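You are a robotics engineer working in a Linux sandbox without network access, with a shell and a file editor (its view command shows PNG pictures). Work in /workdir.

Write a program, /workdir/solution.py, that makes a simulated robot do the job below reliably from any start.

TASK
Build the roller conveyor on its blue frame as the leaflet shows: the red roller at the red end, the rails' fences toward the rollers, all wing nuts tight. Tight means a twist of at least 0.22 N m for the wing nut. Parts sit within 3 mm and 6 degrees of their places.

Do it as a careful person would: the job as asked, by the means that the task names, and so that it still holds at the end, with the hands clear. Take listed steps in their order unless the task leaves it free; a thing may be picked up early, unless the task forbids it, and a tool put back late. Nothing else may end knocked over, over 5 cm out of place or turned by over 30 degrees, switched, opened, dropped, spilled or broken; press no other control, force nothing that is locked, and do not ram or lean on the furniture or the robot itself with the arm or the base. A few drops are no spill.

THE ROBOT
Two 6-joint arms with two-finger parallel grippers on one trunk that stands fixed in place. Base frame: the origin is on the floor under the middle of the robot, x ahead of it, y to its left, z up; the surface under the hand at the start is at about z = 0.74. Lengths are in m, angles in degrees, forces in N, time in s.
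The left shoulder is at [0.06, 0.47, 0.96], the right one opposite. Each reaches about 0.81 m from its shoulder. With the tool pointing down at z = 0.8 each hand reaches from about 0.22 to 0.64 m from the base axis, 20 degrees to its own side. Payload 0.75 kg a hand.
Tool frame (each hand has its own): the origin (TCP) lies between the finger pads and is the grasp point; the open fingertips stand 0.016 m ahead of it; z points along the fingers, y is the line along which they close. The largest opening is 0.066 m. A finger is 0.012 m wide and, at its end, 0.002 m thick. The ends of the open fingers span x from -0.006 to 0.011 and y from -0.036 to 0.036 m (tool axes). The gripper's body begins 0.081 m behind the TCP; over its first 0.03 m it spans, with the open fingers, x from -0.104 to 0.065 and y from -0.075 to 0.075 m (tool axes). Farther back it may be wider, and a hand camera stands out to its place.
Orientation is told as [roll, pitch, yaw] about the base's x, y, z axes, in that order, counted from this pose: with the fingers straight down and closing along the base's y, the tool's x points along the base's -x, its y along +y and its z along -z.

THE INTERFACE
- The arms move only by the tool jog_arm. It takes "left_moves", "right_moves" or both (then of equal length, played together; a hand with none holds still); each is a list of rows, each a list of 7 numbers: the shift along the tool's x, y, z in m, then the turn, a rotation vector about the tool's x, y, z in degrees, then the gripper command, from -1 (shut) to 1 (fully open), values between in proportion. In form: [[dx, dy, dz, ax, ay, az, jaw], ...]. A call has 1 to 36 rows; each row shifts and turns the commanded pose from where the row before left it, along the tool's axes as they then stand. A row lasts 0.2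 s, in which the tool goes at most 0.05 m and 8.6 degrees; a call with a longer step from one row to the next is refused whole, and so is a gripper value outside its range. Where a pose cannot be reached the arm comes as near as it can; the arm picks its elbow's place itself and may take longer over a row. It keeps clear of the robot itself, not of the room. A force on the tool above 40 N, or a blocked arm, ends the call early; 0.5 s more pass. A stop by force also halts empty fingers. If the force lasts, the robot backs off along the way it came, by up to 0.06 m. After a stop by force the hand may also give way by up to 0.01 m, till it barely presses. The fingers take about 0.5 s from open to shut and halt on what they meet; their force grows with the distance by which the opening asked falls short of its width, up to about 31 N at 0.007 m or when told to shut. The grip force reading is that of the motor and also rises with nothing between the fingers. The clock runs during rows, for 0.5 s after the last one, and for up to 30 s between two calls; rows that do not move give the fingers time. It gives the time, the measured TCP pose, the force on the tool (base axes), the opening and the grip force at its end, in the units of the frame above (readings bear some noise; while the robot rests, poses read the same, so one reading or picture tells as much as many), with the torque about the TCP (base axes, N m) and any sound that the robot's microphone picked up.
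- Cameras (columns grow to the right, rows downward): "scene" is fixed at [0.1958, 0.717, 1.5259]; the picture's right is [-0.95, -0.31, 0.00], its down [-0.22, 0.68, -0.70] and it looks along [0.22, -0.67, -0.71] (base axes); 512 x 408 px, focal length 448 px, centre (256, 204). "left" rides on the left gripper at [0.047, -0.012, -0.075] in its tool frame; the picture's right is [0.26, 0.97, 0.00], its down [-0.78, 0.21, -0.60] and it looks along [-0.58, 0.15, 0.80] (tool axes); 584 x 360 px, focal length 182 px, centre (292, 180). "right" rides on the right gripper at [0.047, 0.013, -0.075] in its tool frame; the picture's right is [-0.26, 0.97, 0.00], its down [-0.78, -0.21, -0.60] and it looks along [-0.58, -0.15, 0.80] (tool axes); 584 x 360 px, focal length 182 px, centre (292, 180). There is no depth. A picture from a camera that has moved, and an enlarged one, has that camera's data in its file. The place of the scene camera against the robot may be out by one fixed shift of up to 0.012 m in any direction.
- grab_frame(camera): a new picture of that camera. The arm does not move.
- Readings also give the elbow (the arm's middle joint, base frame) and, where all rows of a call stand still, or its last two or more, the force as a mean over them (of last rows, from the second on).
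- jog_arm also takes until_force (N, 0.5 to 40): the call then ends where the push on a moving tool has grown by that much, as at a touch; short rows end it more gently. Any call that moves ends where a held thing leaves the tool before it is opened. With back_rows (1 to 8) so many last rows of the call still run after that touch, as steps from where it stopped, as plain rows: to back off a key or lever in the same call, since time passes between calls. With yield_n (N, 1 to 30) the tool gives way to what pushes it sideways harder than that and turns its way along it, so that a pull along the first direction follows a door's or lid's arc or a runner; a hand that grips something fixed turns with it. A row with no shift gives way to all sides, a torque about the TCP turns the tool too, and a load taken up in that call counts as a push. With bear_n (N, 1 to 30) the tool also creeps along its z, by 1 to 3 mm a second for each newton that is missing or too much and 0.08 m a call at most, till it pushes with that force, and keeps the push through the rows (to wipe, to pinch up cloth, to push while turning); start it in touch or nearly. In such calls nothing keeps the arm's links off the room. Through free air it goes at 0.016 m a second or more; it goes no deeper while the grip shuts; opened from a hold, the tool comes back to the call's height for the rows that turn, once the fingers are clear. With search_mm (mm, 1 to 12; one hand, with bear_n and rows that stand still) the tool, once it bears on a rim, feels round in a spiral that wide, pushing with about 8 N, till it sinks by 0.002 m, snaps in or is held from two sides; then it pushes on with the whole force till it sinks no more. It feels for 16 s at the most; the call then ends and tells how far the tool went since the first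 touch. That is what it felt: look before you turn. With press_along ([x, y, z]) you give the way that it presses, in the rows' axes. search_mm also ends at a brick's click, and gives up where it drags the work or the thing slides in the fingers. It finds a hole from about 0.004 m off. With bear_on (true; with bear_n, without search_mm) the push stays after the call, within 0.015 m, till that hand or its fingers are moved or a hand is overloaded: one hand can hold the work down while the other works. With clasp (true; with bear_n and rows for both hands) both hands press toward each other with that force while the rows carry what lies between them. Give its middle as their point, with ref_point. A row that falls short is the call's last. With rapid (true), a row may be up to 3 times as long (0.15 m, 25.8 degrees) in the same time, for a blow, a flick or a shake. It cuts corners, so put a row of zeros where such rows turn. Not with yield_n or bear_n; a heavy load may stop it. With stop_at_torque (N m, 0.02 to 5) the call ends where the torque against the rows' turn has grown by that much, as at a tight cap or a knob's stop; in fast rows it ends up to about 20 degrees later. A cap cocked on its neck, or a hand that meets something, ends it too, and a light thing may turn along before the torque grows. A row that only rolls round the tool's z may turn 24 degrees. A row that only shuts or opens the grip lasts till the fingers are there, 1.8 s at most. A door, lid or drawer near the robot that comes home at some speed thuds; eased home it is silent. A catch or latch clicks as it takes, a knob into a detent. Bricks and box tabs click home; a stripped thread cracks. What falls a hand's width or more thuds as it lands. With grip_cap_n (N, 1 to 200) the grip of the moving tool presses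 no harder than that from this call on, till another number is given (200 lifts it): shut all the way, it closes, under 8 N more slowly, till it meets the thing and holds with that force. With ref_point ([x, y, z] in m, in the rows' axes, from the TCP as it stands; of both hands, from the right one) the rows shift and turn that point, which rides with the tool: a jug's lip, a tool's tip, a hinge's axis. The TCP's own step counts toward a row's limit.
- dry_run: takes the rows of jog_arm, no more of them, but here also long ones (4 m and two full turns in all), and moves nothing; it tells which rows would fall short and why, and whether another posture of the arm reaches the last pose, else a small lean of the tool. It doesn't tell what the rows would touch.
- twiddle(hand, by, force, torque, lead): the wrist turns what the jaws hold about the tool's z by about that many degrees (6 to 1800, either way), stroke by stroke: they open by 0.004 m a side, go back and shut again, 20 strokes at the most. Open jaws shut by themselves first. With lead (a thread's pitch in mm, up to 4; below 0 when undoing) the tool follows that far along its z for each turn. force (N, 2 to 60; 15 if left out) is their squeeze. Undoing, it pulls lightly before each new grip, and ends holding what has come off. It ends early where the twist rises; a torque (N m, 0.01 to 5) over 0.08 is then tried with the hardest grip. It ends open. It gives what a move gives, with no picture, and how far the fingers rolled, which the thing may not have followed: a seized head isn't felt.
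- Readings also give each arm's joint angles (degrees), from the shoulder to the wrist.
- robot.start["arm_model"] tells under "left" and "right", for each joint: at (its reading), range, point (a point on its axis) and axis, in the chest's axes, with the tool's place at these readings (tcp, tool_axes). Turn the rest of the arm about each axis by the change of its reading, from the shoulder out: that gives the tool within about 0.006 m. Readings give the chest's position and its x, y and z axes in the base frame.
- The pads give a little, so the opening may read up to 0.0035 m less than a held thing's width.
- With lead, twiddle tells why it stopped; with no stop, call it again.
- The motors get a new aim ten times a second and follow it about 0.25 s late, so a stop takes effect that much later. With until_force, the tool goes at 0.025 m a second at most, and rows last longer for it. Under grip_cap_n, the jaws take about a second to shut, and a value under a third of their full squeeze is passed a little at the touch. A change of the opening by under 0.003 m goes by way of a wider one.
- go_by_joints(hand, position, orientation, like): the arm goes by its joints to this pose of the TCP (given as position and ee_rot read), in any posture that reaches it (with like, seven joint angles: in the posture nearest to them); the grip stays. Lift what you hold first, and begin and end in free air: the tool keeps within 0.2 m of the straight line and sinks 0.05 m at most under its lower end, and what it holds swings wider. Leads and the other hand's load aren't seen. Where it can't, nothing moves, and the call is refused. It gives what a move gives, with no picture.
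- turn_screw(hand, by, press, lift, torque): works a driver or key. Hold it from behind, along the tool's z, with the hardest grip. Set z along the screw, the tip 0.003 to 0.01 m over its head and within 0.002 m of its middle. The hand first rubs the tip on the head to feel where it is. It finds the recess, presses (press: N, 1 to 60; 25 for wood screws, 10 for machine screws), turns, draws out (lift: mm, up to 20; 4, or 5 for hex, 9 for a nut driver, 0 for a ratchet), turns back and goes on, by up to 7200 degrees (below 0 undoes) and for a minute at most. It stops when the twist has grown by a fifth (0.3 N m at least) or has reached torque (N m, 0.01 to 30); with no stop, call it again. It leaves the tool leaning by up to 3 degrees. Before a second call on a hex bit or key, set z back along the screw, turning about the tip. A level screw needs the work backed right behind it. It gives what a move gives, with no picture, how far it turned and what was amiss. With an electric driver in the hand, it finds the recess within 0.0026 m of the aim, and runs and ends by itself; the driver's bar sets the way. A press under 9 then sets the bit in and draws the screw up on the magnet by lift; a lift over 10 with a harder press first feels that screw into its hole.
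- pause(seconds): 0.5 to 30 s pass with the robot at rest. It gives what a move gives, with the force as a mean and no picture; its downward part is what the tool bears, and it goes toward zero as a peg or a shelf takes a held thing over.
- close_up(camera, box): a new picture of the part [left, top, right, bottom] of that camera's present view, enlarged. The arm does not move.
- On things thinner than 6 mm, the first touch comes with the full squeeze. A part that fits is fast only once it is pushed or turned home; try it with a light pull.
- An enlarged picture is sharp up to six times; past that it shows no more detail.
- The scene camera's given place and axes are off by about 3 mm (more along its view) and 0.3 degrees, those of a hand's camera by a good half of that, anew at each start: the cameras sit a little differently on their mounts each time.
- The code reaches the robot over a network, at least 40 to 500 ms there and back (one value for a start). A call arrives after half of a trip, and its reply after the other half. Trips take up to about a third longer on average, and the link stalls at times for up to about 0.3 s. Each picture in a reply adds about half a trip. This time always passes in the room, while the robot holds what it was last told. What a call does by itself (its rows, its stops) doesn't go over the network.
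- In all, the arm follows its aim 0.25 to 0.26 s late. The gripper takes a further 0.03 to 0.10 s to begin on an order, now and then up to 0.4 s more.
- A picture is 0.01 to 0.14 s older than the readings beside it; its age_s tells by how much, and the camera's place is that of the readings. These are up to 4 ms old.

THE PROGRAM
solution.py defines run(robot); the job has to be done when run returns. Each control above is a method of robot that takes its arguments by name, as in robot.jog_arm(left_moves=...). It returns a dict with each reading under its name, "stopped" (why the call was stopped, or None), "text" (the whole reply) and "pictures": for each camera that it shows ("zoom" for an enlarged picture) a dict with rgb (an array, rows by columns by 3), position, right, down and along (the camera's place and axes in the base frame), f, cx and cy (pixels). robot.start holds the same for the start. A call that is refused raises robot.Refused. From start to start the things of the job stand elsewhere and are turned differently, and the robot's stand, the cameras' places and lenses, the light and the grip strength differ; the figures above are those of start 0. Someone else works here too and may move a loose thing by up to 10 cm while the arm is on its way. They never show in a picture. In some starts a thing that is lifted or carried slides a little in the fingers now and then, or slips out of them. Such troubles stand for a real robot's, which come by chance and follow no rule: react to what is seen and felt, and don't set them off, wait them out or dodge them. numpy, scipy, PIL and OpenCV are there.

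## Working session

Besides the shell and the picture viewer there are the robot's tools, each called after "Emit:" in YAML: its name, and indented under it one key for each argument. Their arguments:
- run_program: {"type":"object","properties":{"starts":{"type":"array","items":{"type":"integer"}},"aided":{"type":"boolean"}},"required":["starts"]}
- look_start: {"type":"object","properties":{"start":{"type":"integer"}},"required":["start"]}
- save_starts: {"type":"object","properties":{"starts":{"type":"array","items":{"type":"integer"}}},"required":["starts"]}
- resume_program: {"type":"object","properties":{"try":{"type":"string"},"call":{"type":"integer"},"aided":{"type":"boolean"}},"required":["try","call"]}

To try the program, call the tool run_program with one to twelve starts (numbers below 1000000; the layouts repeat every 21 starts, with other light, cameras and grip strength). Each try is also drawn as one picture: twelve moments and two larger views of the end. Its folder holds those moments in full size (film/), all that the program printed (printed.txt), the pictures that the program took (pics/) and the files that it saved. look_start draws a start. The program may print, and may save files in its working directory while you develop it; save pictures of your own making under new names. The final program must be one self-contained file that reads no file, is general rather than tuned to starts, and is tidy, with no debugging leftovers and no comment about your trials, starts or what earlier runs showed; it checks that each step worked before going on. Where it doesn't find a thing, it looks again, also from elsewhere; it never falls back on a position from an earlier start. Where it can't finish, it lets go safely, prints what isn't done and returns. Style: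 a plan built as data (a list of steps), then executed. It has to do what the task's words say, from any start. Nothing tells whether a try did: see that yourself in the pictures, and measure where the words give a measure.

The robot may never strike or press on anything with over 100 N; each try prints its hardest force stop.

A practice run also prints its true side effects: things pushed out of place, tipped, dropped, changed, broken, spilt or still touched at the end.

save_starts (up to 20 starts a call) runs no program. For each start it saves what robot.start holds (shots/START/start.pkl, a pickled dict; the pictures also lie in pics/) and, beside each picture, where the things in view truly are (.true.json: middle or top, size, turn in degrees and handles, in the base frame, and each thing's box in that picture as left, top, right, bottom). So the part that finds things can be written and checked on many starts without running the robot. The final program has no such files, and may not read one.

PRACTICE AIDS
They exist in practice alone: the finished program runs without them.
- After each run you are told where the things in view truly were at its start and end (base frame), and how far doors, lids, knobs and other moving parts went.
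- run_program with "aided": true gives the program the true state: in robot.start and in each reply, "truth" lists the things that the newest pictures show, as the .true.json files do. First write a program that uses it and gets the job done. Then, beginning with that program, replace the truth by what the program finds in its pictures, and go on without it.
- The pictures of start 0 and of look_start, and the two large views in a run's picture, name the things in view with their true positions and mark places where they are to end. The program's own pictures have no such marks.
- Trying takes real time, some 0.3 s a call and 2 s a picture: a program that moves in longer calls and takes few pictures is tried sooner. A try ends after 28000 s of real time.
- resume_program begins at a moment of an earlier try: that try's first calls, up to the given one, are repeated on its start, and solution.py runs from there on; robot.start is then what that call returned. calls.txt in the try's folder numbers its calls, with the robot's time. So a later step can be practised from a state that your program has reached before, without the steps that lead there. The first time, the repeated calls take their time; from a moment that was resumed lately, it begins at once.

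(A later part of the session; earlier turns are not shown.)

```bash
cd /workdir && cat src/c_*.py src/d_*.py src/e_*.py
```

```text
# ---------------------------------------------------------------- where things are

class Belief:
    """A Kalman filter over the joints' offsets, the cameras' mounts and the poses of all things."""

    def __init__(self):
        self.nodes, self.cov = [], np.zeros((0, 0))

    def add(self, node):
        self.nodes.append(node)
        self.cov = np.pad(self.cov, (0, 6))
        return slice(len(self.cov) - 6, len(self.cov))

    def blur(self, node, cov, kept=1.0):
        """Keeps that share of what is known about the node and adds doubt."""
        self.cov[node.slot] *= kept
        self.cov[:, node.slot] *= kept
        self.cov[node.slot, node.slot] += cov

    def predict(self, camera, node):
        """The node's pose in the camera's axes, its derivative by the state and its covariance."""
        T = node.world()
        A = adjoint(inv(T)) @ (node.motions() - camera.motions())
        return inv(camera.world()) @ T, A, A @ self.cov @ A.T

    def update(self, camera, node, seen, information):
        """Takes in that the camera has seen the node at that pose."""
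        done = np.zeros(len(self.cov))
        for _ in range(3):
            T, A, S = self.predict(camera, node)
            gain = self.cov @ A.T @ information @ np.linalg.inv(S @ information + np.eye(6))
            change = gain @ (between(T, seen) + A @ done) - done
            done += change
            for other in self.nodes:
                other.nudge(change[other.slot])
        self.cov -= gain @ (A @ self.cov)
        self.cov = (self.cov + self.cov.T) / 2


def variances(spread):
    """A covariance from three deviations in mm and three in degrees."""
    return np.diag((np.array(spread) * [1, 1, 1, DEG, DEG, DEG]) ** 2)


class Node:
    """An uncertain pose, fixed to its parent or, with none, to the table."""

    def __init__(self, belief, parent=None, T=None, spread=0.0, shape=None):
        self.belief, self.slot, self.shape = belief, belief.add(self), shape
        self.put(parent, pose() if T is None else T, spread)

    def put(self, parent, T, spread):
        self.parent, self.T = parent, T
        self.loosen(spread, kept=0)

    def loosen(self, spread, kept=1.0):
        """Adds doubt, given in the parent's axes."""
        B = np.kron(np.eye(2), self.T[:3, :3].T)
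        self.belief.blur(self, B @ variances(spread) @ B.T, kept)

    def world(self):
        return self.parent.world() @ self.T if self.parent else self.T

    def motions(self):
        J = self.parent.motions() if self.parent else np.zeros((6, len(self.belief.cov)))
        J[:, self.slot] = self.own_motions()
        return J

    def own_motions(self):
        return adjoint(self.world())

    def nudge(self, by):
        self.T = moved(self.T, by)


# ---------------------------------------------------------------- arms

UPPER_ARM, ELBOW_JOG, FOREARM, HAND = 300.0, 60.0, 300.0, 200.0
JOINT_AXES = (2, 1, 1, 2, 1, 2)
LINKS = (pose(), pose(ELBOW_JOG, 0, UPPER_ARM), pose(z=FOREARM), pose(), pose(), pose(z=HAND))
JOINT_MIN = np.array([-120, -80, 15, -100, 15, -166]) * DEG
JOINT_MAX = np.array([120, 68, 150, 100, 118, 166]) * DEG
LONGEST_REACH = 600.0
WIDEST = 66.0


def chain(shoulder, q):
    """The tool's pose and each joint's motion about the world's origin."""
    T, motions = pose(*shoulder), np.zeros((6, 6))
    places = np.zeros((6, 3))
    for j, (axis, link) in enumerate(zip(JOINT_AXES, LINKS)):
        places[j], motions[3:, j] = T[:3, 3], T[:3, axis]
        T = T @ pose(turn=np.eye(3)[axis] * q[j]) @ link
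    motions[:3] = np.cross(places, motions[3:].T).T
    return T, motions


def joints_for(shoulder, T, longest=605.0):
    """Joint angles for one tool pose or a stack of them, and how far the wrist would be from the shoulder."""
    wrist = T[..., :3, 3] - HAND * T[..., :3, 2] - shoulder
    reach = norm(wrist)
    span, upper = np.clip(reach, 50, longest), np.hypot(UPPER_ARM, ELBOW_JOG)
    slope, waist = np.arccos(wrist[..., 2] / reach), np.arctan2(wrist[..., 1], wrist[..., 0])
    lift = slope - np.arccos((upper ** 2 + span ** 2 - FOREARM ** 2) / (2 * upper * span))
    lift = lift - np.arctan2(ELBOW_JOG, UPPER_ARM)
    pitch = slope + np.arccos((FOREARM ** 2 + span ** 2 - upper ** 2) / (2 * FOREARM * span))
    R = Rotation.from_euler("ZY", np.stack([waist, pitch], -1)).inv().as_matrix() @ T[..., :3, :3]
    return np.stack([waist, lift, pitch - lift, np.arctan2(R[..., 1, 2], R[..., 0, 2]),
                     np.arccos(R[..., 2, 2]), np.arctan2(R[..., 2, 1], -R[..., 2, 0])], -1), reach


class Joints(Node):
    """The tool's pose by the joints' readings and their offsets."""

    def __init__(self, belief, shoulder):
        self.shoulder, self.reading, self.offset = shoulder, np.zeros(6), np.zeros(6)
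        super().__init__(belief)
        belief.blur(self, np.diag((np.array([1.2, 1, 1, 3.5, 2.5, 3]) * DEG) ** 2))

    def own_motions(self):
        return self.axes

    def nudge(self, by):
        self.offset = self.offset + by
        self.T, self.axes = chain(self.shoulder, self.reading + self.offset)


class Arm:
    """Moves one arm by its joints, leading each by the slack that its friction gives it."""

    WOBBLE = np.array([0.5, 0.5, 0.5, 0.12, 0.12, 0.12])
    SAG = np.array([0, 0.4, 0, 0, 0, 0]) * DEG
    SLACK = np.array([0.3, 0.72, 0.42, 0.1, 0.08, 0.22]) * DEG
    TRIAL_SHIFTS = np.array(list(product(*[np.linspace(-8, 8, 33)] * 3))) * [1, 1, 2.5]

    def __init__(self, robot, belief, name):
        self.robot, self.name = robot, name
        self.side = 1 if name == "left" else -1
        self.shoulder = np.array([60, 470 * self.side, 960 - TABLE_Z])
        self.joints = Joints(belief, self.shoulder)
        self.tool = Node(belief, self.joints, spread=self.WOBBLE)
        self.fingers = [Node(belief, self.tool, shape=shape) for shape in FINGERS]
        self.read(robot.start)
        picture = robot.start["pictures"][name]
        u, _, vt = np.linalg.svd(np.c_[picture["right"], picture["down"], picture["along"]])
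        lens = pose(*(np.array(picture["position"]) * 1000 - TABLE_Z * UP))
        lens[:3, :3] = u @ vt
        self.camera = Node(belief, self.tool, inv(self.tool.world()) @ lens, (2, 2, 2, 0.25, 0.25, 0.25))
        self.whole_view = Picture(picture)
        self.aim, self.jaw = self.joints.reading, WIDEST

    @property
    def q(self):
        return self.joints.reading + self.joints.offset

    def read(self, reply):
        T = pose(*(np.array(reply[self.name + "_position"]) * 1000 - TABLE_Z * UP))
        T[:3, :3] = Rotation.from_euler("xyz", reply[self.name + "_ee_rot"], degrees=True).as_matrix() * [-1, 1, -1]
        reading = joints_for(self.shoulder, T)[0]
        kept = 0.99 * np.exp(-norm(reading - self.joints.reading) / (30 * DEG))
        self.tool.T = moved(pose(), kept * between(pose(), self.tool.T))
        self.tool.loosen(self.WOBBLE * np.sqrt(1 - kept ** 2), kept)
        self.joints.reading = reading
        self.joints.nudge(0)
        self.reply, self.opening = reply, reply[self.name + "_opening"] * 1000
        for side, finger in zip(BOTH, self.fingers):
            finger.put(self.tool, pose(y=side * self.opening / 2), (0.05, 0.2, 0.05, 0.05, 0.05, 0.05))

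    def solve(self, T):
        return joints_for(self.shoulder, T @ inv(self.tool.T), LONGEST_REACH)[0]

    def strain(self, T):
        """How awkward tool poses are for this arm: infinite where it cannot work in them."""
        q, reach = joints_for(self.shoulder, T)
        able = ((q > JOINT_MIN) & (q < JOINT_MAX)).all(-1) & (reach < LONGEST_REACH - 8)
        lean = np.arccos(np.clip(-T[..., 2, 2], -1, 1))
        cost = (lean / (30 * DEG)) ** 2 + ramp(reach, 550, 590) ** 2 + 0.3 * (q[..., 5] / np.pi) ** 2
        return np.where(able, cost, np.inf)

    def send(self, aims, jaw, **options):
        """Plays one row for each aim. Tells why the robot stopped early, if it did."""
        self.jaw = float(np.clip(jaw, 0, WIDEST))
        for first in range(0, len(aims), 36):
            batch = aims[first:first + 36]
            poses = [chain(self.shoulder, aim)[0] for aim in [self.aim] + batch]
            rows = [(between(at, to) / [1000, 1000, 1000, DEG, DEG, DEG]).tolist() + [2 * self.jaw / WIDEST - 1]
                    for at, to in zip(poses, poses[1:])]
            self.read(self.robot.jog_arm(**{self.name + "_moves": rows}, **options))
            self.aim = batch[-1]
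            if self.reply["stopped"]:
                self.aim = self.joints.reading - self.SAG
                return self.reply["stopped"]
        return None

    def take_up_slack(self, went):
        """After a free move, each joint that went somewhere trails its aim by about its whole slack."""
        lead = np.clip(self.aim + self.SAG - self.joints.reading, -self.SLACK, self.SLACK)
        trailing = np.where(abs(went) > 0.12 * DEG, self.SLACK * np.sign(went), lead)
        self.aim = self.joints.reading - self.SAG + 0.6 * lead + 0.4 * trailing

    def glide(self, path, jaw=None, speed=40.0, touching=False):
        """Goes through a list of joint angles, at `speed` mm a row at most."""
        aims, at, aim = [], self.q, self.aim
        for goal in path:
            end = goal - self.joints.offset - self.SAG + self.SLACK * np.clip((goal - at) / (0.2 * DEG), -1, 1)
            T, axes = chain(self.shoulder, (at + goal) / 2)
            motion = adjoint(inv(T)) @ axes @ (end - aim)
            count = int(max(norm(motion[:3]) / speed, norm(motion[3:]) / (7 * DEG))) + 1
            aims += list(np.linspace(aim, end, count + 1)[1:])
            last, at, aim = at, goal, end
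        if len(aims) > 1:
            aims.insert(-1, 0.7 * aims[-1] + 0.3 * aims[-2])
        if self.send(aims + aims[-1:], self.jaw if jaw is None else jaw):
            raise Trouble(f"the {self.name} arm was stopped: {self.reply['stopped']}")
        if not touching:
            self.take_up_slack(self.q - last)

    def shift_aim(self, shifts, yaw=0.0):
        T = chain(self.shoulder, self.aim)[0]
        T = T @ pose(turn=yaw * T[2, :3])
        if self.send([joints_for(self.shoulder, pose(*by) @ T)[0] for by in shifts + shifts[-1:]], self.jaw):
            raise Trouble(f"the {self.name} arm was stopped: {self.reply['stopped']}")

    def inch(self, by, touching=False):
        """Shifts the tool a little, by the shift of the aim that does it best through the joints' slack.

        Where it may touch, it takes up the slack first, so as to go straight. Against something fixed it presses,
        the harder the longer the shift is.
        """
        J = adjoint(pose(*-self.joints.T[:3, 3])) @ self.joints.axes
        shifts, before = self.TRIAL_SHIFTS + by, self.q
        lead = self.aim + self.SAG - self.joints.reading + shifts @ np.linalg.inv(J)[:, :3].T
        miss = (lead - np.clip(lead, -self.SLACK, self.SLACK)) @ J[:3].T - by
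        best = shifts[(norm(miss * [1, 1, 0.5]) ** 2 + 0.001 * norm(shifts) ** 2).argmin()]
        self.shift_aim([best - rest * by for rest in ((0.9, 0.6, 0.3, 0) if touching else [0])])
        LOG(2, 'inch', by, 'cmd', best, 'went', J[:3] @ (self.q - before), 'F', self.reply[self.name + '_ft_force'])  #DEV
        if not touching:
            self.take_up_slack(self.q - before)

    def line(self, T, jaw=None, **options):
        """Goes straight to a tool pose."""
        start = self.tool.world()
        way = between(start, T)
        count = int(norm(way[:3]) / 12) + 1
        self.glide([self.solve(moved(start, way * (k + 1) / count)) for k in range(count)], jaw, **options)

    def settle(self, T, point, within):
        """Works a point, given in tool axes, to where it would be with the tool at T."""
        for attempt in range(12):
            miss = apply(T, point) - apply(self.tool.world(), point)
            if norm(miss / within) < max(1, attempt / 5):
                LOG(1, 'settle', attempt, miss, between(self.tool.world(), T)[3:] / DEG)  #DEV
                return
            if norm(miss) > 30:
                break
            self.inch(0.85 * miss)
        raise Trouble(f"the {self.name} hand does not get to its place")

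    def roll(self, angle, degrees_a_row=15, **options):
        """Turns the last joint alone. Tells whether it was stopped."""
        count = int(abs(angle) / (degrees_a_row * DEG)) + 1
        return bool(self.send(list(np.linspace(self.aim, self.aim + np.eye(6)[5] * angle, count + 1)[1:]), self.jaw, **options))

    def twist(self):
        """The torque against a clockwise turn of a hand that points down, in N m."""
        return self.reply[self.name + "_moment"][2]

    def grip(self, width):
        self.send([self.aim] * 3, width)

    def release(self, width):
        """Stops pushing and opens the fingers."""
        T = chain(self.shoulder, self.aim)[0]
        T[:3, 3] = chain(self.shoulder, self.joints.reading - self.SAG)[0][:3, 3]
        self.send([joints_for(self.shoulder, T)[0]] * 3, width)

# ---------------------------------------------------------------- pictures

Sighting = namedtuple("Sighting", "quality T information share")


def sample(image, pixels):
    return cv2.remap(image, np.ascontiguousarray(pixels, np.float32), None, cv2.INTER_LINEAR,
                     borderMode=cv2.BORDER_REPLICATE)


def fill(mask, outlines, grown=0):
    """Paints the convex hulls of sets of pixels, widened by that many pixels."""
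    for pixels in outlines:
        hull = cv2.convexHull(np.int32(np.clip(pixels, -1e4, 1e4) * 8))
        cv2.fillConvexPoly(mask, hull, 1, shift=3)
        if grown >= 1:
            cv2.polylines(mask, [hull], True, 1, int(2 * grown), shift=3)
    return mask


class Picture:
    """A camera's picture with its lens. All poses here are in the camera's axes."""

    def __init__(self, picture):
        self.rgb, self.f = np.float32(picture["rgb"]), picture["f"]
        self.centre = np.array([picture["cx"], picture["cy"]]) - 0.5
        self.size = np.array(self.rgb.shape[1::-1])
        self.layers = {}

    def pixels(self, points):
        return points[..., :2] / np.maximum(points[..., 2:], 1) * self.f + self.centre

    def shows(self, points):
        pixels = self.pixels(points)
        return ((pixels > 3) & (pixels < self.size - 4)).all(-1) & (points[..., 2] > 10)

    def tones(self):
        """Brightness, redness and blueness, in logarithms."""
        r, g, b = cv2.split(np.log(cv2.GaussianBlur(self.rgb, (0, 0), 0.7) + 12))
        return (r + g + b) / 3, r - g, b - g

    def layer(self, scale):
        """The image to find edges in: plain colours at the finest scale, mostly hue at the coarser ones."""
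        if scale not in self.layers:
            image = self.rgb if scale == 1 else cv2.merge(self.tones()) * np.float32([70, 160, 160])
            self.layers[scale] = cv2.GaussianBlur(image, (0, 0), 0.7 * scale)
        return self.layers[scale]

    def colours(self):
        """How much each pixel looks like each material, judged against the table's own colour."""
        light, red, blue = self.tones()
        wood = (red > 0.1) & (red < 0.6) & (blue < -0.2) & (blue > -2.6 * red)
        if wood.sum() < 500:
            return dict.fromkeys(("blue", "red", "yellow", "wood", "grey"), 0 * light)
        red, blue = red / np.median(red[wood]), blue / np.median(blue[wood])
        lit = ramp(light - np.median(light[wood]), -1.2, -0.8)
        found = {"blue": ramp(blue, -0.3, -0.6) * ramp(red, -0.4, -0.8) * lit,
                 "red": ramp(red, 1.8, 2.5),
                 "yellow": ramp(blue - red, 0.55, 0.9) * ramp(blue, 0.9, 1.2)}
        found["wood"] = ramp(abs(blue - red), 0.6, 0.4) * ramp(blue + red, 1.2, 1.5) * (1 - found["red"])
        odd = abs(light - cv2.medianBlur(np.uint8(40 * light), 31) / np.float32(40))
        found["grey"] = (np.maximum(ramp(blue + red, 1.7, 1.1), ramp(odd, 0.25, 0.6))
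                         * (1 - found["blue"]) * (1 - found["red"]) * (1 - found["yellow"]))
        return found

    def silhouette(self, bodies, grown=0):
        outlines = [apply(T, solid) for shape, T in bodies for solid in shape.solids]
        return fill(np.zeros(self.rgb.shape[:2], np.float32),
                    [self.pixels(points) for points in outlines if points[:, 2].min() > 5], grown)

    def outline(self, shape, T, blockers):
        """The shape's edge points that can be seen, how plainly each should show, and what share is not hidden."""
        eye, points = inv(T)[:3, 3], apply(T, shape.points)
        view = unit(eye - shape.points)
        a, b = (shape.face1 * view).sum(1), (shape.face2 * view).sum(1)
        contour = (a > 0) != (b > 0)
        index = np.flatnonzero(contour | (shape.sharp & (a > 0.12) & (b > 0.12)))
        index = facing = index[~shape.hides(shape.points[index], eye, -0.05)]
        index = index[self.shows(points[index])]
        for other, place in blockers:
            middle = apply(place, other.middle)
            near = index[norm(np.cross(unit(points[index]), middle)) < other.radius + 2]
            if len(near):
                back = inv(place)
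                index = np.setdiff1d(index, near[other.hides(apply(back, points[near]), back[:3, 3], 0.4)], True)
        plainness = (0.3 + 0.7 * contour[index]) * norm(np.cross(shape.along[index], view[index]))
        return index, plainness, len(index) / len(facing)

    def project(self, shape, T, index):
        """The edge points' pixels, the edges' normals, and how a move of the shape shifts them along these."""
        points = apply(T, shape.points[index])
        normals = unit(np.cross(points, shape.along[index] @ T[:3, :3].T)[:, :2])
        slope = np.c_[normals, -(normals * points[:, :2]).sum(1) / points[:, 2]] * self.f / points[:, 2:] @ T[:3, :3]
        return self.pixels(points), normals, np.c_[slope, np.cross(shape.points[index], slope)]

    def edges(self, pixels, normals, scale, reach):
        """How far along each normal the likeliest edge lies, in pixels, and whether there is one."""
        steps = np.arange(-reach - 2, reach + 3)
        across = pixels[:, None] + normals[:, None] * steps[:, None] * scale
        aside = normals[:, None, ::-1] * [1.5 * scale, -1.5 * scale]
        profile = sum(sample(self.layer(scale), across + side * aside) for side in (-1, 0, 1)) / 3
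        contrast = norm(profile[:, 2:] - profile[:, :-2])
        before, here, after = contrast[:, :-2], contrast[:, 1:-1], contrast[:, 2:]
        peak = (here > before) & (here >= after) & (here > 8)
        best = np.arange(len(peak)), (peak * np.sqrt(here) * np.exp(-0.8 * (steps[2:-2] / reach) ** 2)).argmax(1)
        a, b, c = before[best], here[best], after[best]
        return scale * (steps[2:-2][best[1]] + peak[best] * (a - c) / np.minimum(2 * (a - 2 * b + c), -1e-6)), peak[best]

    def slide(self, shape, T, blockers, reach):
        """T swung about the camera, by up to `reach` pixels, to where its outline lies on edges."""
        index = self.outline(shape, T, blockers)[0]
        if len(index) < 10:
            return T
        pixels, normals, _ = self.project(shape, T, index[::len(index) // 120 + 1])
        scale = 1.5 if reach < 15 else 3 if reach < 45 else 6
        steps = np.arange(-round(reach / scale), round(reach / scale) + 1) * scale
        shifts = np.array(list(product(steps, steps)))
        ahead, behind = (sample(self.layer(scale), (pixels + side * scale * normals)[:, None] + shifts) for side in BOTH)
        shift = shifts[(np.sqrt(norm(ahead - behind)).sum(0) * (1 - 0.1 * (norm(shifts) / reach) ** 2)).argmax()]
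        middle = pixels.mean(0) - self.centre
        return swing(np.r_[middle, self.f], np.r_[middle + shift, self.f]) @ T

    def fit(self, shape, T, blockers, expected, cov, scales):
        """Pulls the shape's outline from T onto the picture's edges, coarse to fine."""
        prior = np.linalg.inv(cov)
        for scale, reach in [(scale, 4) for scale in scales] + [(1, 3), (1, 2)]:
            index, plainness, share = self.outline(shape, T, blockers)
            if len(index) < 15:
                return Sighting(0, T, None, 0)
            for _ in range(2):
                pixels, normals, J = self.project(shape, T, index)
                offset, found = self.edges(pixels, normals, scale, reach)
                pull, step = prior @ between(T, expected), np.zeros(6)
                for _ in range(4):
                    miss = (offset - J @ step) / (scale * reach)
                    weight = found / (1 + (miss / 0.3) ** 2) ** 2 / (0.6 * scale * reach) ** 2
                    information = J.T * weight @ J
                    step = np.linalg.solve(information + prior, J.T @ (weight * offset) + pull)
                T = moved(T, step)
        tolerance = 0.7 + shape.rounding * self.f / apply(T, shape.points[index])[:, 2]
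        floor = variances([0.1] * 3 + [6 / shape.radius] * 3)
        depth = (inv(T)[:3, 3] - shape.middle) * 0.1 / shape.radius
        floor[:3, :3] += np.outer(depth, depth)
        information = np.linalg.solve(np.eye(6) + information @ floor, information)
        return Sighting(np.average(found & (abs(offset - J @ step) < tolerance), weights=plainness), T, information, share)

    def track(self, shape, expected, cov, blockers, enough, tries):
        """Finds a shape near its expected pose, starting from other likely poses while the fit is poor."""
        index, _, share = self.outline(shape, expected, blockers)
        if len(index) < 20:
            return Sighting(0, expected, None, 0)
        J = self.project(shape, expected, index)[2]
        doubt = np.sqrt(((J @ cov) * J).sum(1).mean())
        scales = [scale for scale in (6, 3, 1.5) if scale < min(doubt, 0.05 * shape.radius * self.f / norm(expected[:3, 3]))]
        draws = np.random.default_rng(0).multivariate_normal(np.zeros(6), cov, tries - 1)
        best = None
        for draw in [np.zeros(6), *draws]:
            T = moved(expected, draw)
            if doubt > 2:
                T = self.slide(shape, T, blockers, min(3 * doubt, 90))
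            seen = self.fit(shape, T, blockers, expected, cov, scales)
            seen = seen._replace(quality=seen.quality * min(1, 1.2 * seen.share / share))
            if best is None or seen.quality > best.quality:
                best = seen
            if best.quality > enough:
                break
        return best
```

```bash
cd /workdir && cat src/f_*.py src/g_*.py
```

```text
# ---------------------------------------------------------------- the bench as the cameras show it

CELL, MAP_CORNER, MAP_SIZE = 3.0, np.array([120.0, -660.0]), (250, 540)
MAP_POINTS = np.dstack(np.meshgrid(*map(np.arange, MAP_SIZE))) * CELL + MAP_CORNER
GAZE = unit(np.array([-0.2, 0.0, 1.0]))
GOOD_FIT, FAIR_FIT = 0.62, 0.52
PLAIN_VIEW = {False: 0.7, True: 0.4}
Trial = namedtuple("Trial", "score seen kind T spread")


def on_table(shift, turn):
    """The spread of a pose that is unsure only along the table."""
    return shift, shift, 0.1, 0.1, 0.1, turn


FRAME_DOUBTS = on_table(0.7, 0.25), on_table(4, 2)
PART_DOUBTS = (1.2, 1.2, 0.5, 0, 0, 1), (3, 3, 2, 2, 2, 4)


def footprint(bodies, grown=0.0):
    """The table map's cells under these shapes."""
    return fill(np.zeros(MAP_SIZE[::-1], np.uint8),
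                [(apply(T, solid)[:, :2] - MAP_CORNER) / CELL for shape, T in bodies for solid in shape.solids], grown / CELL)


def matches(colour, wood, shape, turns, count):
    """The best places and turns for a shape on the map: its colour must lie under it and wood around it."""
    half = int((shape.radius + 25) / CELL)
    scores = []
    for turn in turns:
        outlines = [apply(turn, solid)[:, :2] / CELL + half for solid in shape.solids]
        core, near, far = (fill(np.zeros((2 * half + 1,) * 2, np.float32), outlines, grown) for grown in (0, 3, 6))
        scores.append(cv2.filter2D(colour, -1, core / core.sum()) * cv2.filter2D(wood, -1, (far - near) / (far - near).sum()))
    best, which = np.max(scores, 0), np.argmax(scores, 0)
    for _ in range(count):
        cell = np.unravel_index(best.argmax(), best.shape)
        if best[cell] < 0.2:
            return
        T = pose(*MAP_POINTS[cell]) @ turns[which[cell]]
        LOG(2, 'match', T[:2, 3], best[cell])  #DEV
        best *= 1 - footprint([(shape, T)], 12)
        yield T


class Thing(Node):
    """A part of the kit. Its parent is the hand that holds it, or the frame once it is fitted."""

    def __init__(self, belief, kind):
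        super().__init__(belief, shape=kind.shape)
        self.kind, self.known, self.origin = kind, False, None

    def hand_over(self, parent, ideal, free, spread):
        """Fixes the thing to another parent at the ideal pose; along and about the free axes it stays as it is."""
        T = inv(parent.world()) @ self.world() if parent else self.world()
        placed = pose(turn=Rotation.from_matrix(T[:3, :3] @ ideal[:3, :3].T).as_rotvec() * free[3:]) @ ideal
        placed[:3, 3] = ideal[:3, 3] + (T - ideal)[:3, 3] * free[:3]
        self.put(parent, placed, spread)


class Bench:
    """Knows the arms, the things and the bare table, and keeps that up to date from pictures."""

    def __init__(self, robot):
        self.robot, self.belief = robot, Belief()
        self.arms = [Arm(robot, self.belief, name) for name in ("right", "left")]
        self.things = [Thing(self.belief, kind) for kind in KIT]
        self.frame, self.probe = self.things[0], Node(self.belief)
        self.assembly = {}
        self.table, self.cradle, self.leaflet = footprint([]), footprint([]), np.zeros((0, 3))

    def known(self, *but):
        return [thing for thing in self.things if thing.known and thing not in but]

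    def occupant(self, seat):
        return next((thing for thing in self.known() if thing.kind is seat.kind and thing.parent is self.frame
                     and norm(thing.T[:2, 3] - seat.T[:2, 3]) < 10), None)

    def nearest_seat(self, kind, T):
        """The pose in the frame's axes of the place for this kind that is most like T."""
        return min((seat.T @ twin for seat in SEATS if seat.kind is kind for twin in kind.twins),
                   key=lambda seat: norm(between(self.frame.T @ seat, T) * [1, 1, 1, 100, 100, 100]))

    def snap(self, arm, points=None, margin=8.0):
        """A picture from the hand's camera, enlarged as far as these points allow."""
        view = arm.whole_view
        if points is not None:
            points = apply(inv(arm.camera.world()), points)
            points = points[view.shows(points)]
        if points is not None and len(points):
            pixels, border = view.pixels(points), margin * view.f / points[:, 2:]
            low, high = (pixels - border).min(0), (pixels + border).max(0)
            size = view.size * max(1 / 6, *(high - low) / view.size)
            if size[0] < 0.85 * view.size[0]:
                corner = np.clip((low + high - size) / 2, 0, view.size - size)
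                reply = self.robot.close_up(camera=arm.name, box=np.r_[corner, corner + size].tolist())
                return Picture(reply["pictures"]["zoom"])
        return Picture(self.robot.grab_frame(camera=arm.name)["pictures"][arm.name])

    def in_view(self, arm, nodes):
        back = inv(arm.camera.world())
        return [(node.shape, back @ node.world()) for node in nodes]

    def blockers(self, arm, *but):
        return self.in_view(arm, arm.fingers + self.known(*but))

    def track(self, arm, picture, node, expected, cov, tries):
        """Fits a node's shape to the picture. The frame is sought together with the parts that are fitted to it."""
        shape, parts = node.shape, tuple(thing for thing in self.known() if thing.parent is node and thing.kind is not NUT)
        if parts:
            if parts not in self.assembly:
                self.assembly = {parts: Shape(shape.solids + [apply(part.T, solid) for part in parts for solid in part.shape.solids], 4)}
            shape = self.assembly[parts]
        others = [other for other in arm.fingers + self.known(*parts) if other is not node]
        seen = picture.track(shape, expected, cov, self.in_view(arm, others), 0.68 if parts else 0.78, tries)
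        SEEN(self, arm, node, expected, cov, seen)  #DEV
        return seen

    def sight(self, arm, picture, node, tries=4, share=0.03):
        """Finds a node in the picture near where it is believed to be, and learns from it."""
        expected, _, cov = self.belief.predict(arm.camera, node)
        seen = self.track(arm, picture, node, expected, cov, tries)
        if seen.quality < FAIR_FIT or seen.share < share:
            return False
        self.belief.update(arm.camera, node, seen.T, seen.information)
        return True

    def look(self, arm, node, *doubts):
        """Takes a close picture of a node and seeks it there, with each of these further doubts in turn."""
        picture = self.snap(arm, apply(node.world(), node.shape.points))
        for doubt in doubts or (FRAME_DOUBTS if node is self.frame else PART_DOUBTS):
            node.loosen(doubt)
            if self.sight(arm, picture, node, 4 + int(2 * np.max(doubt))):
                return True
        return False

    def overhead(self, arm, picture, image, height):
        """An image laid out on the table map, as if all that it shows were at that height."""
        camera = arm.camera.world()
        places = np.dstack([MAP_POINTS, np.full(self.table.shape, height)])
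        points = apply(inv(camera), places)
        steep = unit(camera[:3, 3] - places)[..., 2] > 0.6
        return sample(np.float32(image), picture.pixels(points)) * (picture.shows(points) & steep)

    def discover_frame(self, arm, picture):
        colours = picture.colours()
        blue, red, wood = (self.overhead(arm, picture, colours[name], 35) for name in ("blue", "red", "wood"))
        paint = blue + red + self.overhead(arm, picture, colours["yellow"], FRAME_TOP) * any(map(self.occupant, RAIL_SEATS))
        turns = [rz(yaw * DEG) for yaw in range(-90, 90, 4)]
        for T in matches(cv2.dilate(np.minimum(paint, 1), np.ones((3, 3))), 0.5 + wood / 2, FRAME.shape, turns, 2):
            redness = (red - blue) * footprint([(FRAME.shape, T)], 9)
            if (redness * ((MAP_POINTS - T[:2, 3]) @ T[:2, 1])).sum() > 0:
                T = T @ rz(np.pi)
            self.frame.put(None, T, on_table(30, 8))
            expected, _, cov = self.belief.predict(arm.camera, self.frame)
            cov = np.linalg.inv(np.linalg.inv(cov) + np.linalg.inv(variances((5, 5, 20, 6, 6, 2))))
            seen = self.track(arm, picture, self.frame, expected, cov, 10)
            if seen.quality > GOOD_FIT and seen.share > 0.5:
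                self.belief.update(arm.camera, self.frame, seen.T, seen.information)
                self.frame.known = True
                return True
        return False

    def missing(self, kind):
        return [thing for thing in self.things if thing.kind is kind and not thing.known]

    def identify(self, arm, guesses, askew=False):
        """Looks closely at one place and takes the best of these (kind, pose) guesses, if it fits well."""
        picture = self.snap(arm, np.vstack([apply(T, kind.shape.corners) for kind, T in guesses]), 15)
        blockers, trials = self.blockers(arm), []
        for kind, T in guesses:
            self.probe.put(None, T, on_table(6, 8))
            expected, _, cov = self.belief.predict(arm.camera, self.probe)
            seen = picture.track(kind.shape, expected, cov, blockers, 1, 1)
            trials.append(Trial(seen.quality, seen, kind, T, on_table(20, 30)))
        for trial in sorted(trials, key=lambda trial: trial.score)[-3 - 4 * askew:]:
            shape = trial.kind.shape
            seen = picture.track(shape, trial.seen.T, variances((2, 2, 1, 1, 1, 3)), blockers, 0.85, 6)
            trials.append(trial._replace(score=seen.quality, seen=seen))
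            if askew:
                spread = (4, 4, 4) + (min(12, 15 / shape.radius / DEG),) * 3
                seen = picture.track(shape, seen.T, variances(spread), blockers, 0.85, 8)
                trials.append(Trial(seen.quality - 0.1, seen, trial.kind, arm.camera.world() @ seen.T, spread))
        best = max(trials, key=lambda trial: trial.score * (trial.seen.share > PLAIN_VIEW[askew]))
        LOG(1, 'identify', best.kind.name, best.T[:3, 3], 'up', best.T[2, :3], np.array(sorted(t.score for t in trials)[-3:]), 'sh', best.seen.share, 'other', max([t.score for t in trials if t.kind is not best.kind or abs(t.T[2, :3] @ best.T[2, :3]) < .8] + [0]), len(guesses))  #DEV
        NOTE('fit', tag='identify ' + best.kind.name, kind=best.kind.name, T=best.seen.T, quality=best.score, blockers=blockers)  #DEV
        if best.score > GOOD_FIT and best.seen.share > PLAIN_VIEW[askew] and self.missing(best.kind):
            thing = self.missing(best.kind)[0]
            thing.put(None, best.T, best.spread)
            self.belief.update(arm.camera, thing, best.seen.T, best.seen.information)
            thing.T = raised(thing.T, max(0, -apply(thing.T, thing.shape.corners)[:, 2].min()))
            thing.known, seat = True, self.nearest_seat(thing.kind, thing.T)
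            if seated(thing.kind, inv(self.frame.T) @ thing.T, seat):
                thing.hand_over(self.frame, seat, (0, 0, 1, 0, 0, 1), 0.5)

    def search(self, arm, askew=False):
        """Takes a picture, identifies the things that are still missing and returns where it shows bare table.

        With `askew` these may lie any way up, and on or against other things.
        """
        picture = self.snap(arm)
        self.sight(arm, picture, self.frame, tries=1, share=0.3)
        colours = picture.colours()
        open_view = 1 - picture.silhouette(self.in_view(arm, arm.fingers), 4)
        explained = picture.silhouette(self.in_view(arm, self.known()), 4)
        for alike in ((RAIL,), (RED_ROLLER,), (STEEL_ROLLER,), (BUSH, NUT)):
            first, wanted = alike[0], sum(len(self.missing(kind)) for kind in alike)
            if not wanted:
                continue
            similar = [thing for thing in self.known() if thing.kind.colour == first.colour or not askew]
            unexplained = colours[first.colour] * open_view * (1 - picture.silhouette(self.in_view(arm, similar), 4))
            height = apply(first.rests[0], first.shape.middle)[2]
            colour, ground = (self.overhead(arm, picture, image, height)
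                              for image in (unexplained, np.maximum(colours["wood"], askew * explained * (1 - unexplained))))
            turns = [pose()] if first is BUSH else [rz(yaw * DEG) for yaw in range(0, 180, 4)]
            for T in matches(colour, ground, first.shape, turns, wanted + 2):
                share = arm.whole_view.outline(first.shape, inv(arm.camera.world()) @ T @ first.rests[0], self.blockers(arm))[2]
                if any(map(self.missing, alike)) and share > PLAIN_VIEW[askew]:
                    self.identify(arm, self.guesses(arm, alike, raised(T, height), askew), askew)
        return self.overhead(arm, picture, colours["wood"] * open_view, 0) > 0.5

    def guesses(self, arm, alike, middle, askew):
        """The ways in which a part may lie if its middle shows at that point."""
        eye = arm.camera.world()[:3, 3]
        ray = middle[:3, 3] - eye
        over_frame = (abs(apply(inv(self.frame.T), middle[:3, 3])[:2]) < (FRAME_HALF_X + 30, FRAME_HALF_Y + 30)).all()
        found = []
        for kind, lift in product(alike, (0, 27, 55) if askew and over_frame else [0]):
            for rest in kind.rests if askew else kind.rests[:1]:
                small = range(0, 180, 15) if abs(rest[2, 2]) > 0.99 else range(0, 360, 20)
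                for yaw in small if kind.shape.radius < 50 else (-3, 0, 3, 177, 180, 183):
                    T = rz(yaw * DEG + between(pose(), middle)[5]) @ raised(rest, lift)
                    x, y, z = apply(T, kind.shape.middle)
                    found.append((kind, pose(*(eye + ray * (z - eye[2]) / ray[2])[:2] - (x, y)) @ T))
        return found

# ---------------------------------------------------------------- getting about

TRUNK_FRONT, TRUNK_TOP = 175.0, 98.0
SURVEY = ((490, 40), (330, 120), (300, 430), (300, 680), (500, 330), (660, 300), (640, 40))
CALIBRATION = (((490, 40), 340, 0), ((470, 70), 260, -60), ((470, 30), 270, 50))


class Scout(Bench):
    """Moves the arms over the bench and looks around with them."""

    def __init__(self, robot):
        super().__init__(robot)
        self.out, self.home = list(self.arms), None

    def load(self, arm):
        """The corners of the hand and of what it holds, in tool axes."""
        carried = [node for node in arm.fingers + self.known() if node.parent is arm.tool]
        return np.vstack([PALM.corners] + [apply(node.T, node.shape.corners) for node in carried])

    def travel(self, arm, goal, jaw=None):
        """Takes the tool to a pose: up, across above everything, and down. The other arm makes way first."""
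        for other in self.out:
            if other is not arm:
                self.withdraw(other)
        self.out = [arm]
        self.cross(arm, goal, jaw)

    def withdraw(self, arm):
        self.cross(arm, chain(arm.shoulder, np.array([10 * arm.side, -25, 115, 0, 90, 0]) * DEG)[0])

    def cross(self, arm, goal, jaw=None):
        load, start = self.load(arm), arm.tool.world()
        level = 15 + max([STUD_TOP] + [apply(thing.world(), thing.shape.corners)[:, 2].max()
                                       for thing in self.known() if thing.parent is not arm.tool])

        def aloft(T):
            return raised(T, max(0, level - apply(T, load)[:, 2].min()))

        def upright(A, B):
            count = int(np.ceil(abs(B[2, 3] - A[2, 3]) / 20))
            return [arm.solve(A + (B - A) * (k + 1) / count) for k in range(count)]

        path = upright(start, aloft(start))
        if path and jaw is not None and jaw != arm.jaw:
            arm.glide(path)
            path = []
        first, last = arm.solve(aloft(start)), arm.solve(aloft(goal))
        count = int(max(norm(goal[:3, 3] - start[:3, 3]) / 60, norm(last - first) / (12 * DEG))) + 1
        for q in np.linspace(first, last, count + 1)[1:-1]:
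            T = aloft(chain(arm.shoulder, q)[0])
            intrusion = TRUNK_FRONT + 15 - apply(T, load[len(PALM.corners):])[:, 0].min()
            path.append(arm.solve(pose(x=max(0, intrusion)) @ T))
        laden = any(thing.parent is arm.tool for thing in self.known())
        arm.glide(path + [last] + upright(aloft(goal), goal), jaw, 20 if laden else 40)

    def view(self, arm, place, distance=340, yaw=0, jaw=WIDEST):
        """Points the clear part of a hand's camera at a place on the table."""
        outward = unit(np.r_[place - arm.shoulder[:2], 0])
        tool = rz((yaw - 15) * arm.side * DEG) @ ry(np.pi) @ pose(*-(arm.camera.T[:3, 3] + distance * GAZE))
        poses = np.array([pose(*place, turn=np.cross(outward, UP) * lean * DEG) @ tool for lean in range(0, 50, 5)])
        strain = arm.strain(poses)
        if np.isfinite(strain.min()):
            self.travel(arm, poses[strain.argmin()], jaw)

    def calibrate(self, arm):
        """Learns the camera's mount from the fingers, and the joints' offsets from several views of the frame."""
        views = 0
        for (x, y), distance, yaw in CALIBRATION + tuple((place, 340, 0) for place in SURVEY):
            place = np.array([x, y * arm.side], float)
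            self.view(arm, (place + self.frame.T[:2, 3]) / 2 if self.frame.known else place, distance, yaw)
            picture = self.snap(arm)
            views += self.sight(arm, picture, self.frame, 12, 0.3) if self.frame.known else self.discover_frame(arm, picture)
            if views == len(CALIBRATION):
                break
        else:
            raise Trouble("the frame is not found")
        for width in (14, 45):
            arm.grip(width)
            picture = self.snap(arm, np.vstack([apply(finger.world(), finger.shape.points) for finger in arm.fingers]), 1)
            for finger in arm.fingers:
                self.sight(arm, picture, finger)

    def survey(self):
        """Finds the frame and all parts."""
        for arm in self.arms:
            self.calibrate(arm)
            for x, y in SURVEY:
                self.view(arm, np.array([x, y * arm.side]))
                self.table |= self.search(arm)
        self.find_all()
        self.home = self.frame.T[:3, 3]
        self.chart()

    def overview(self, arm):
        """Sees from above where the frame has got to."""
        self.view(arm, self.frame.T[:2, 3], 300)
        self.frame.known = self.look(arm, self.frame, on_table(4, 2), on_table(15, 5))

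    def find_all(self):
        for thing in self.things:
            while not thing.known:
                self.find(thing)

    def find(self, thing):
        """Looks for a thing around the place where it was last, from several sides, and then all over the bench."""
        last, missing = thing.world()[:2, 3], len(self.missing(thing.kind))
        around = [(last, 240, 0), (last, 240, 80), (last, 340, -70), (last, 200, -30)] if last.any() else []
        everywhere = [(np.array([x, y * side]), 300, yaw) for yaw in (30, -50) for side in BOTH for x, y in SURVEY]
        for place, distance, yaw in around + everywhere:
            arm = min(self.arms, key=lambda arm: norm(arm.shoulder[:2] - place) - 150 * (arm in self.out))
            self.view(arm, place, distance, yaw)
            if thing is self.frame:
                self.discover_frame(arm, self.snap(arm))
            else:
                self.search_seats(arm, thing.kind, place)
                self.search(arm, askew=True)
            if len(self.missing(thing.kind)) < missing:
                return
        raise Trouble(f"a {thing.kind.name} is not found")

    def search_seats(self, arm, kind, place):
        """Looks whether a missing part has landed in one of its places near here."""
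        turns = [pose(z=z) @ rz(yaw * DEG) for z in (0, 5, 10) for yaw in range(0, 180, 15)] if kind is NUT else [pose()]
        for seat in SEATS:
            T = self.frame.T @ seat.T
            if seat.kind is kind and self.missing(kind) and not self.occupant(seat) and norm(T[:2, 3] - place) < 40:
                self.identify(arm, [(kind, T @ turn) for turn in turns], askew=True)

    def chart(self):
        """Completes the map: the table goes on under the parts, the rollers' cradle is no table, and the leaflet
        rises where the table ends behind the frame."""
        hull = fill(footprint([]), [np.argwhere(self.table)[:, ::-1]])
        self.table |= hull & footprint([(thing.shape, thing.T) for thing in self.known()], 18)
        x, y = np.moveaxis(MAP_POINTS - self.frame.T[:2, 3], -1, 0)
        covered = (cv2.blur(np.float32(self.table), (15, 15)) < 0.5) & (x > FRAME_HALF_X + 20) & (abs(y) < 350)
        depth = np.cumsum(covered, axis=1) * CELL
        self.leaflet = np.dstack([MAP_POINTS, 1.5 * depth - 20])[::5, ::3][(covered & (depth < 180))[::5, ::3]]
        self.table &= abs(y) < 380
        rollers = [apply(thing.T, box(about(0, 58), about(0, 40), [0])) for thing in self.known() if thing.shape is RED_ROLLER.shape]
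        if rollers:
            self.cradle = fill(footprint([]), [(np.vstack(rollers)[:, :2] - MAP_CORNER) / CELL])
```

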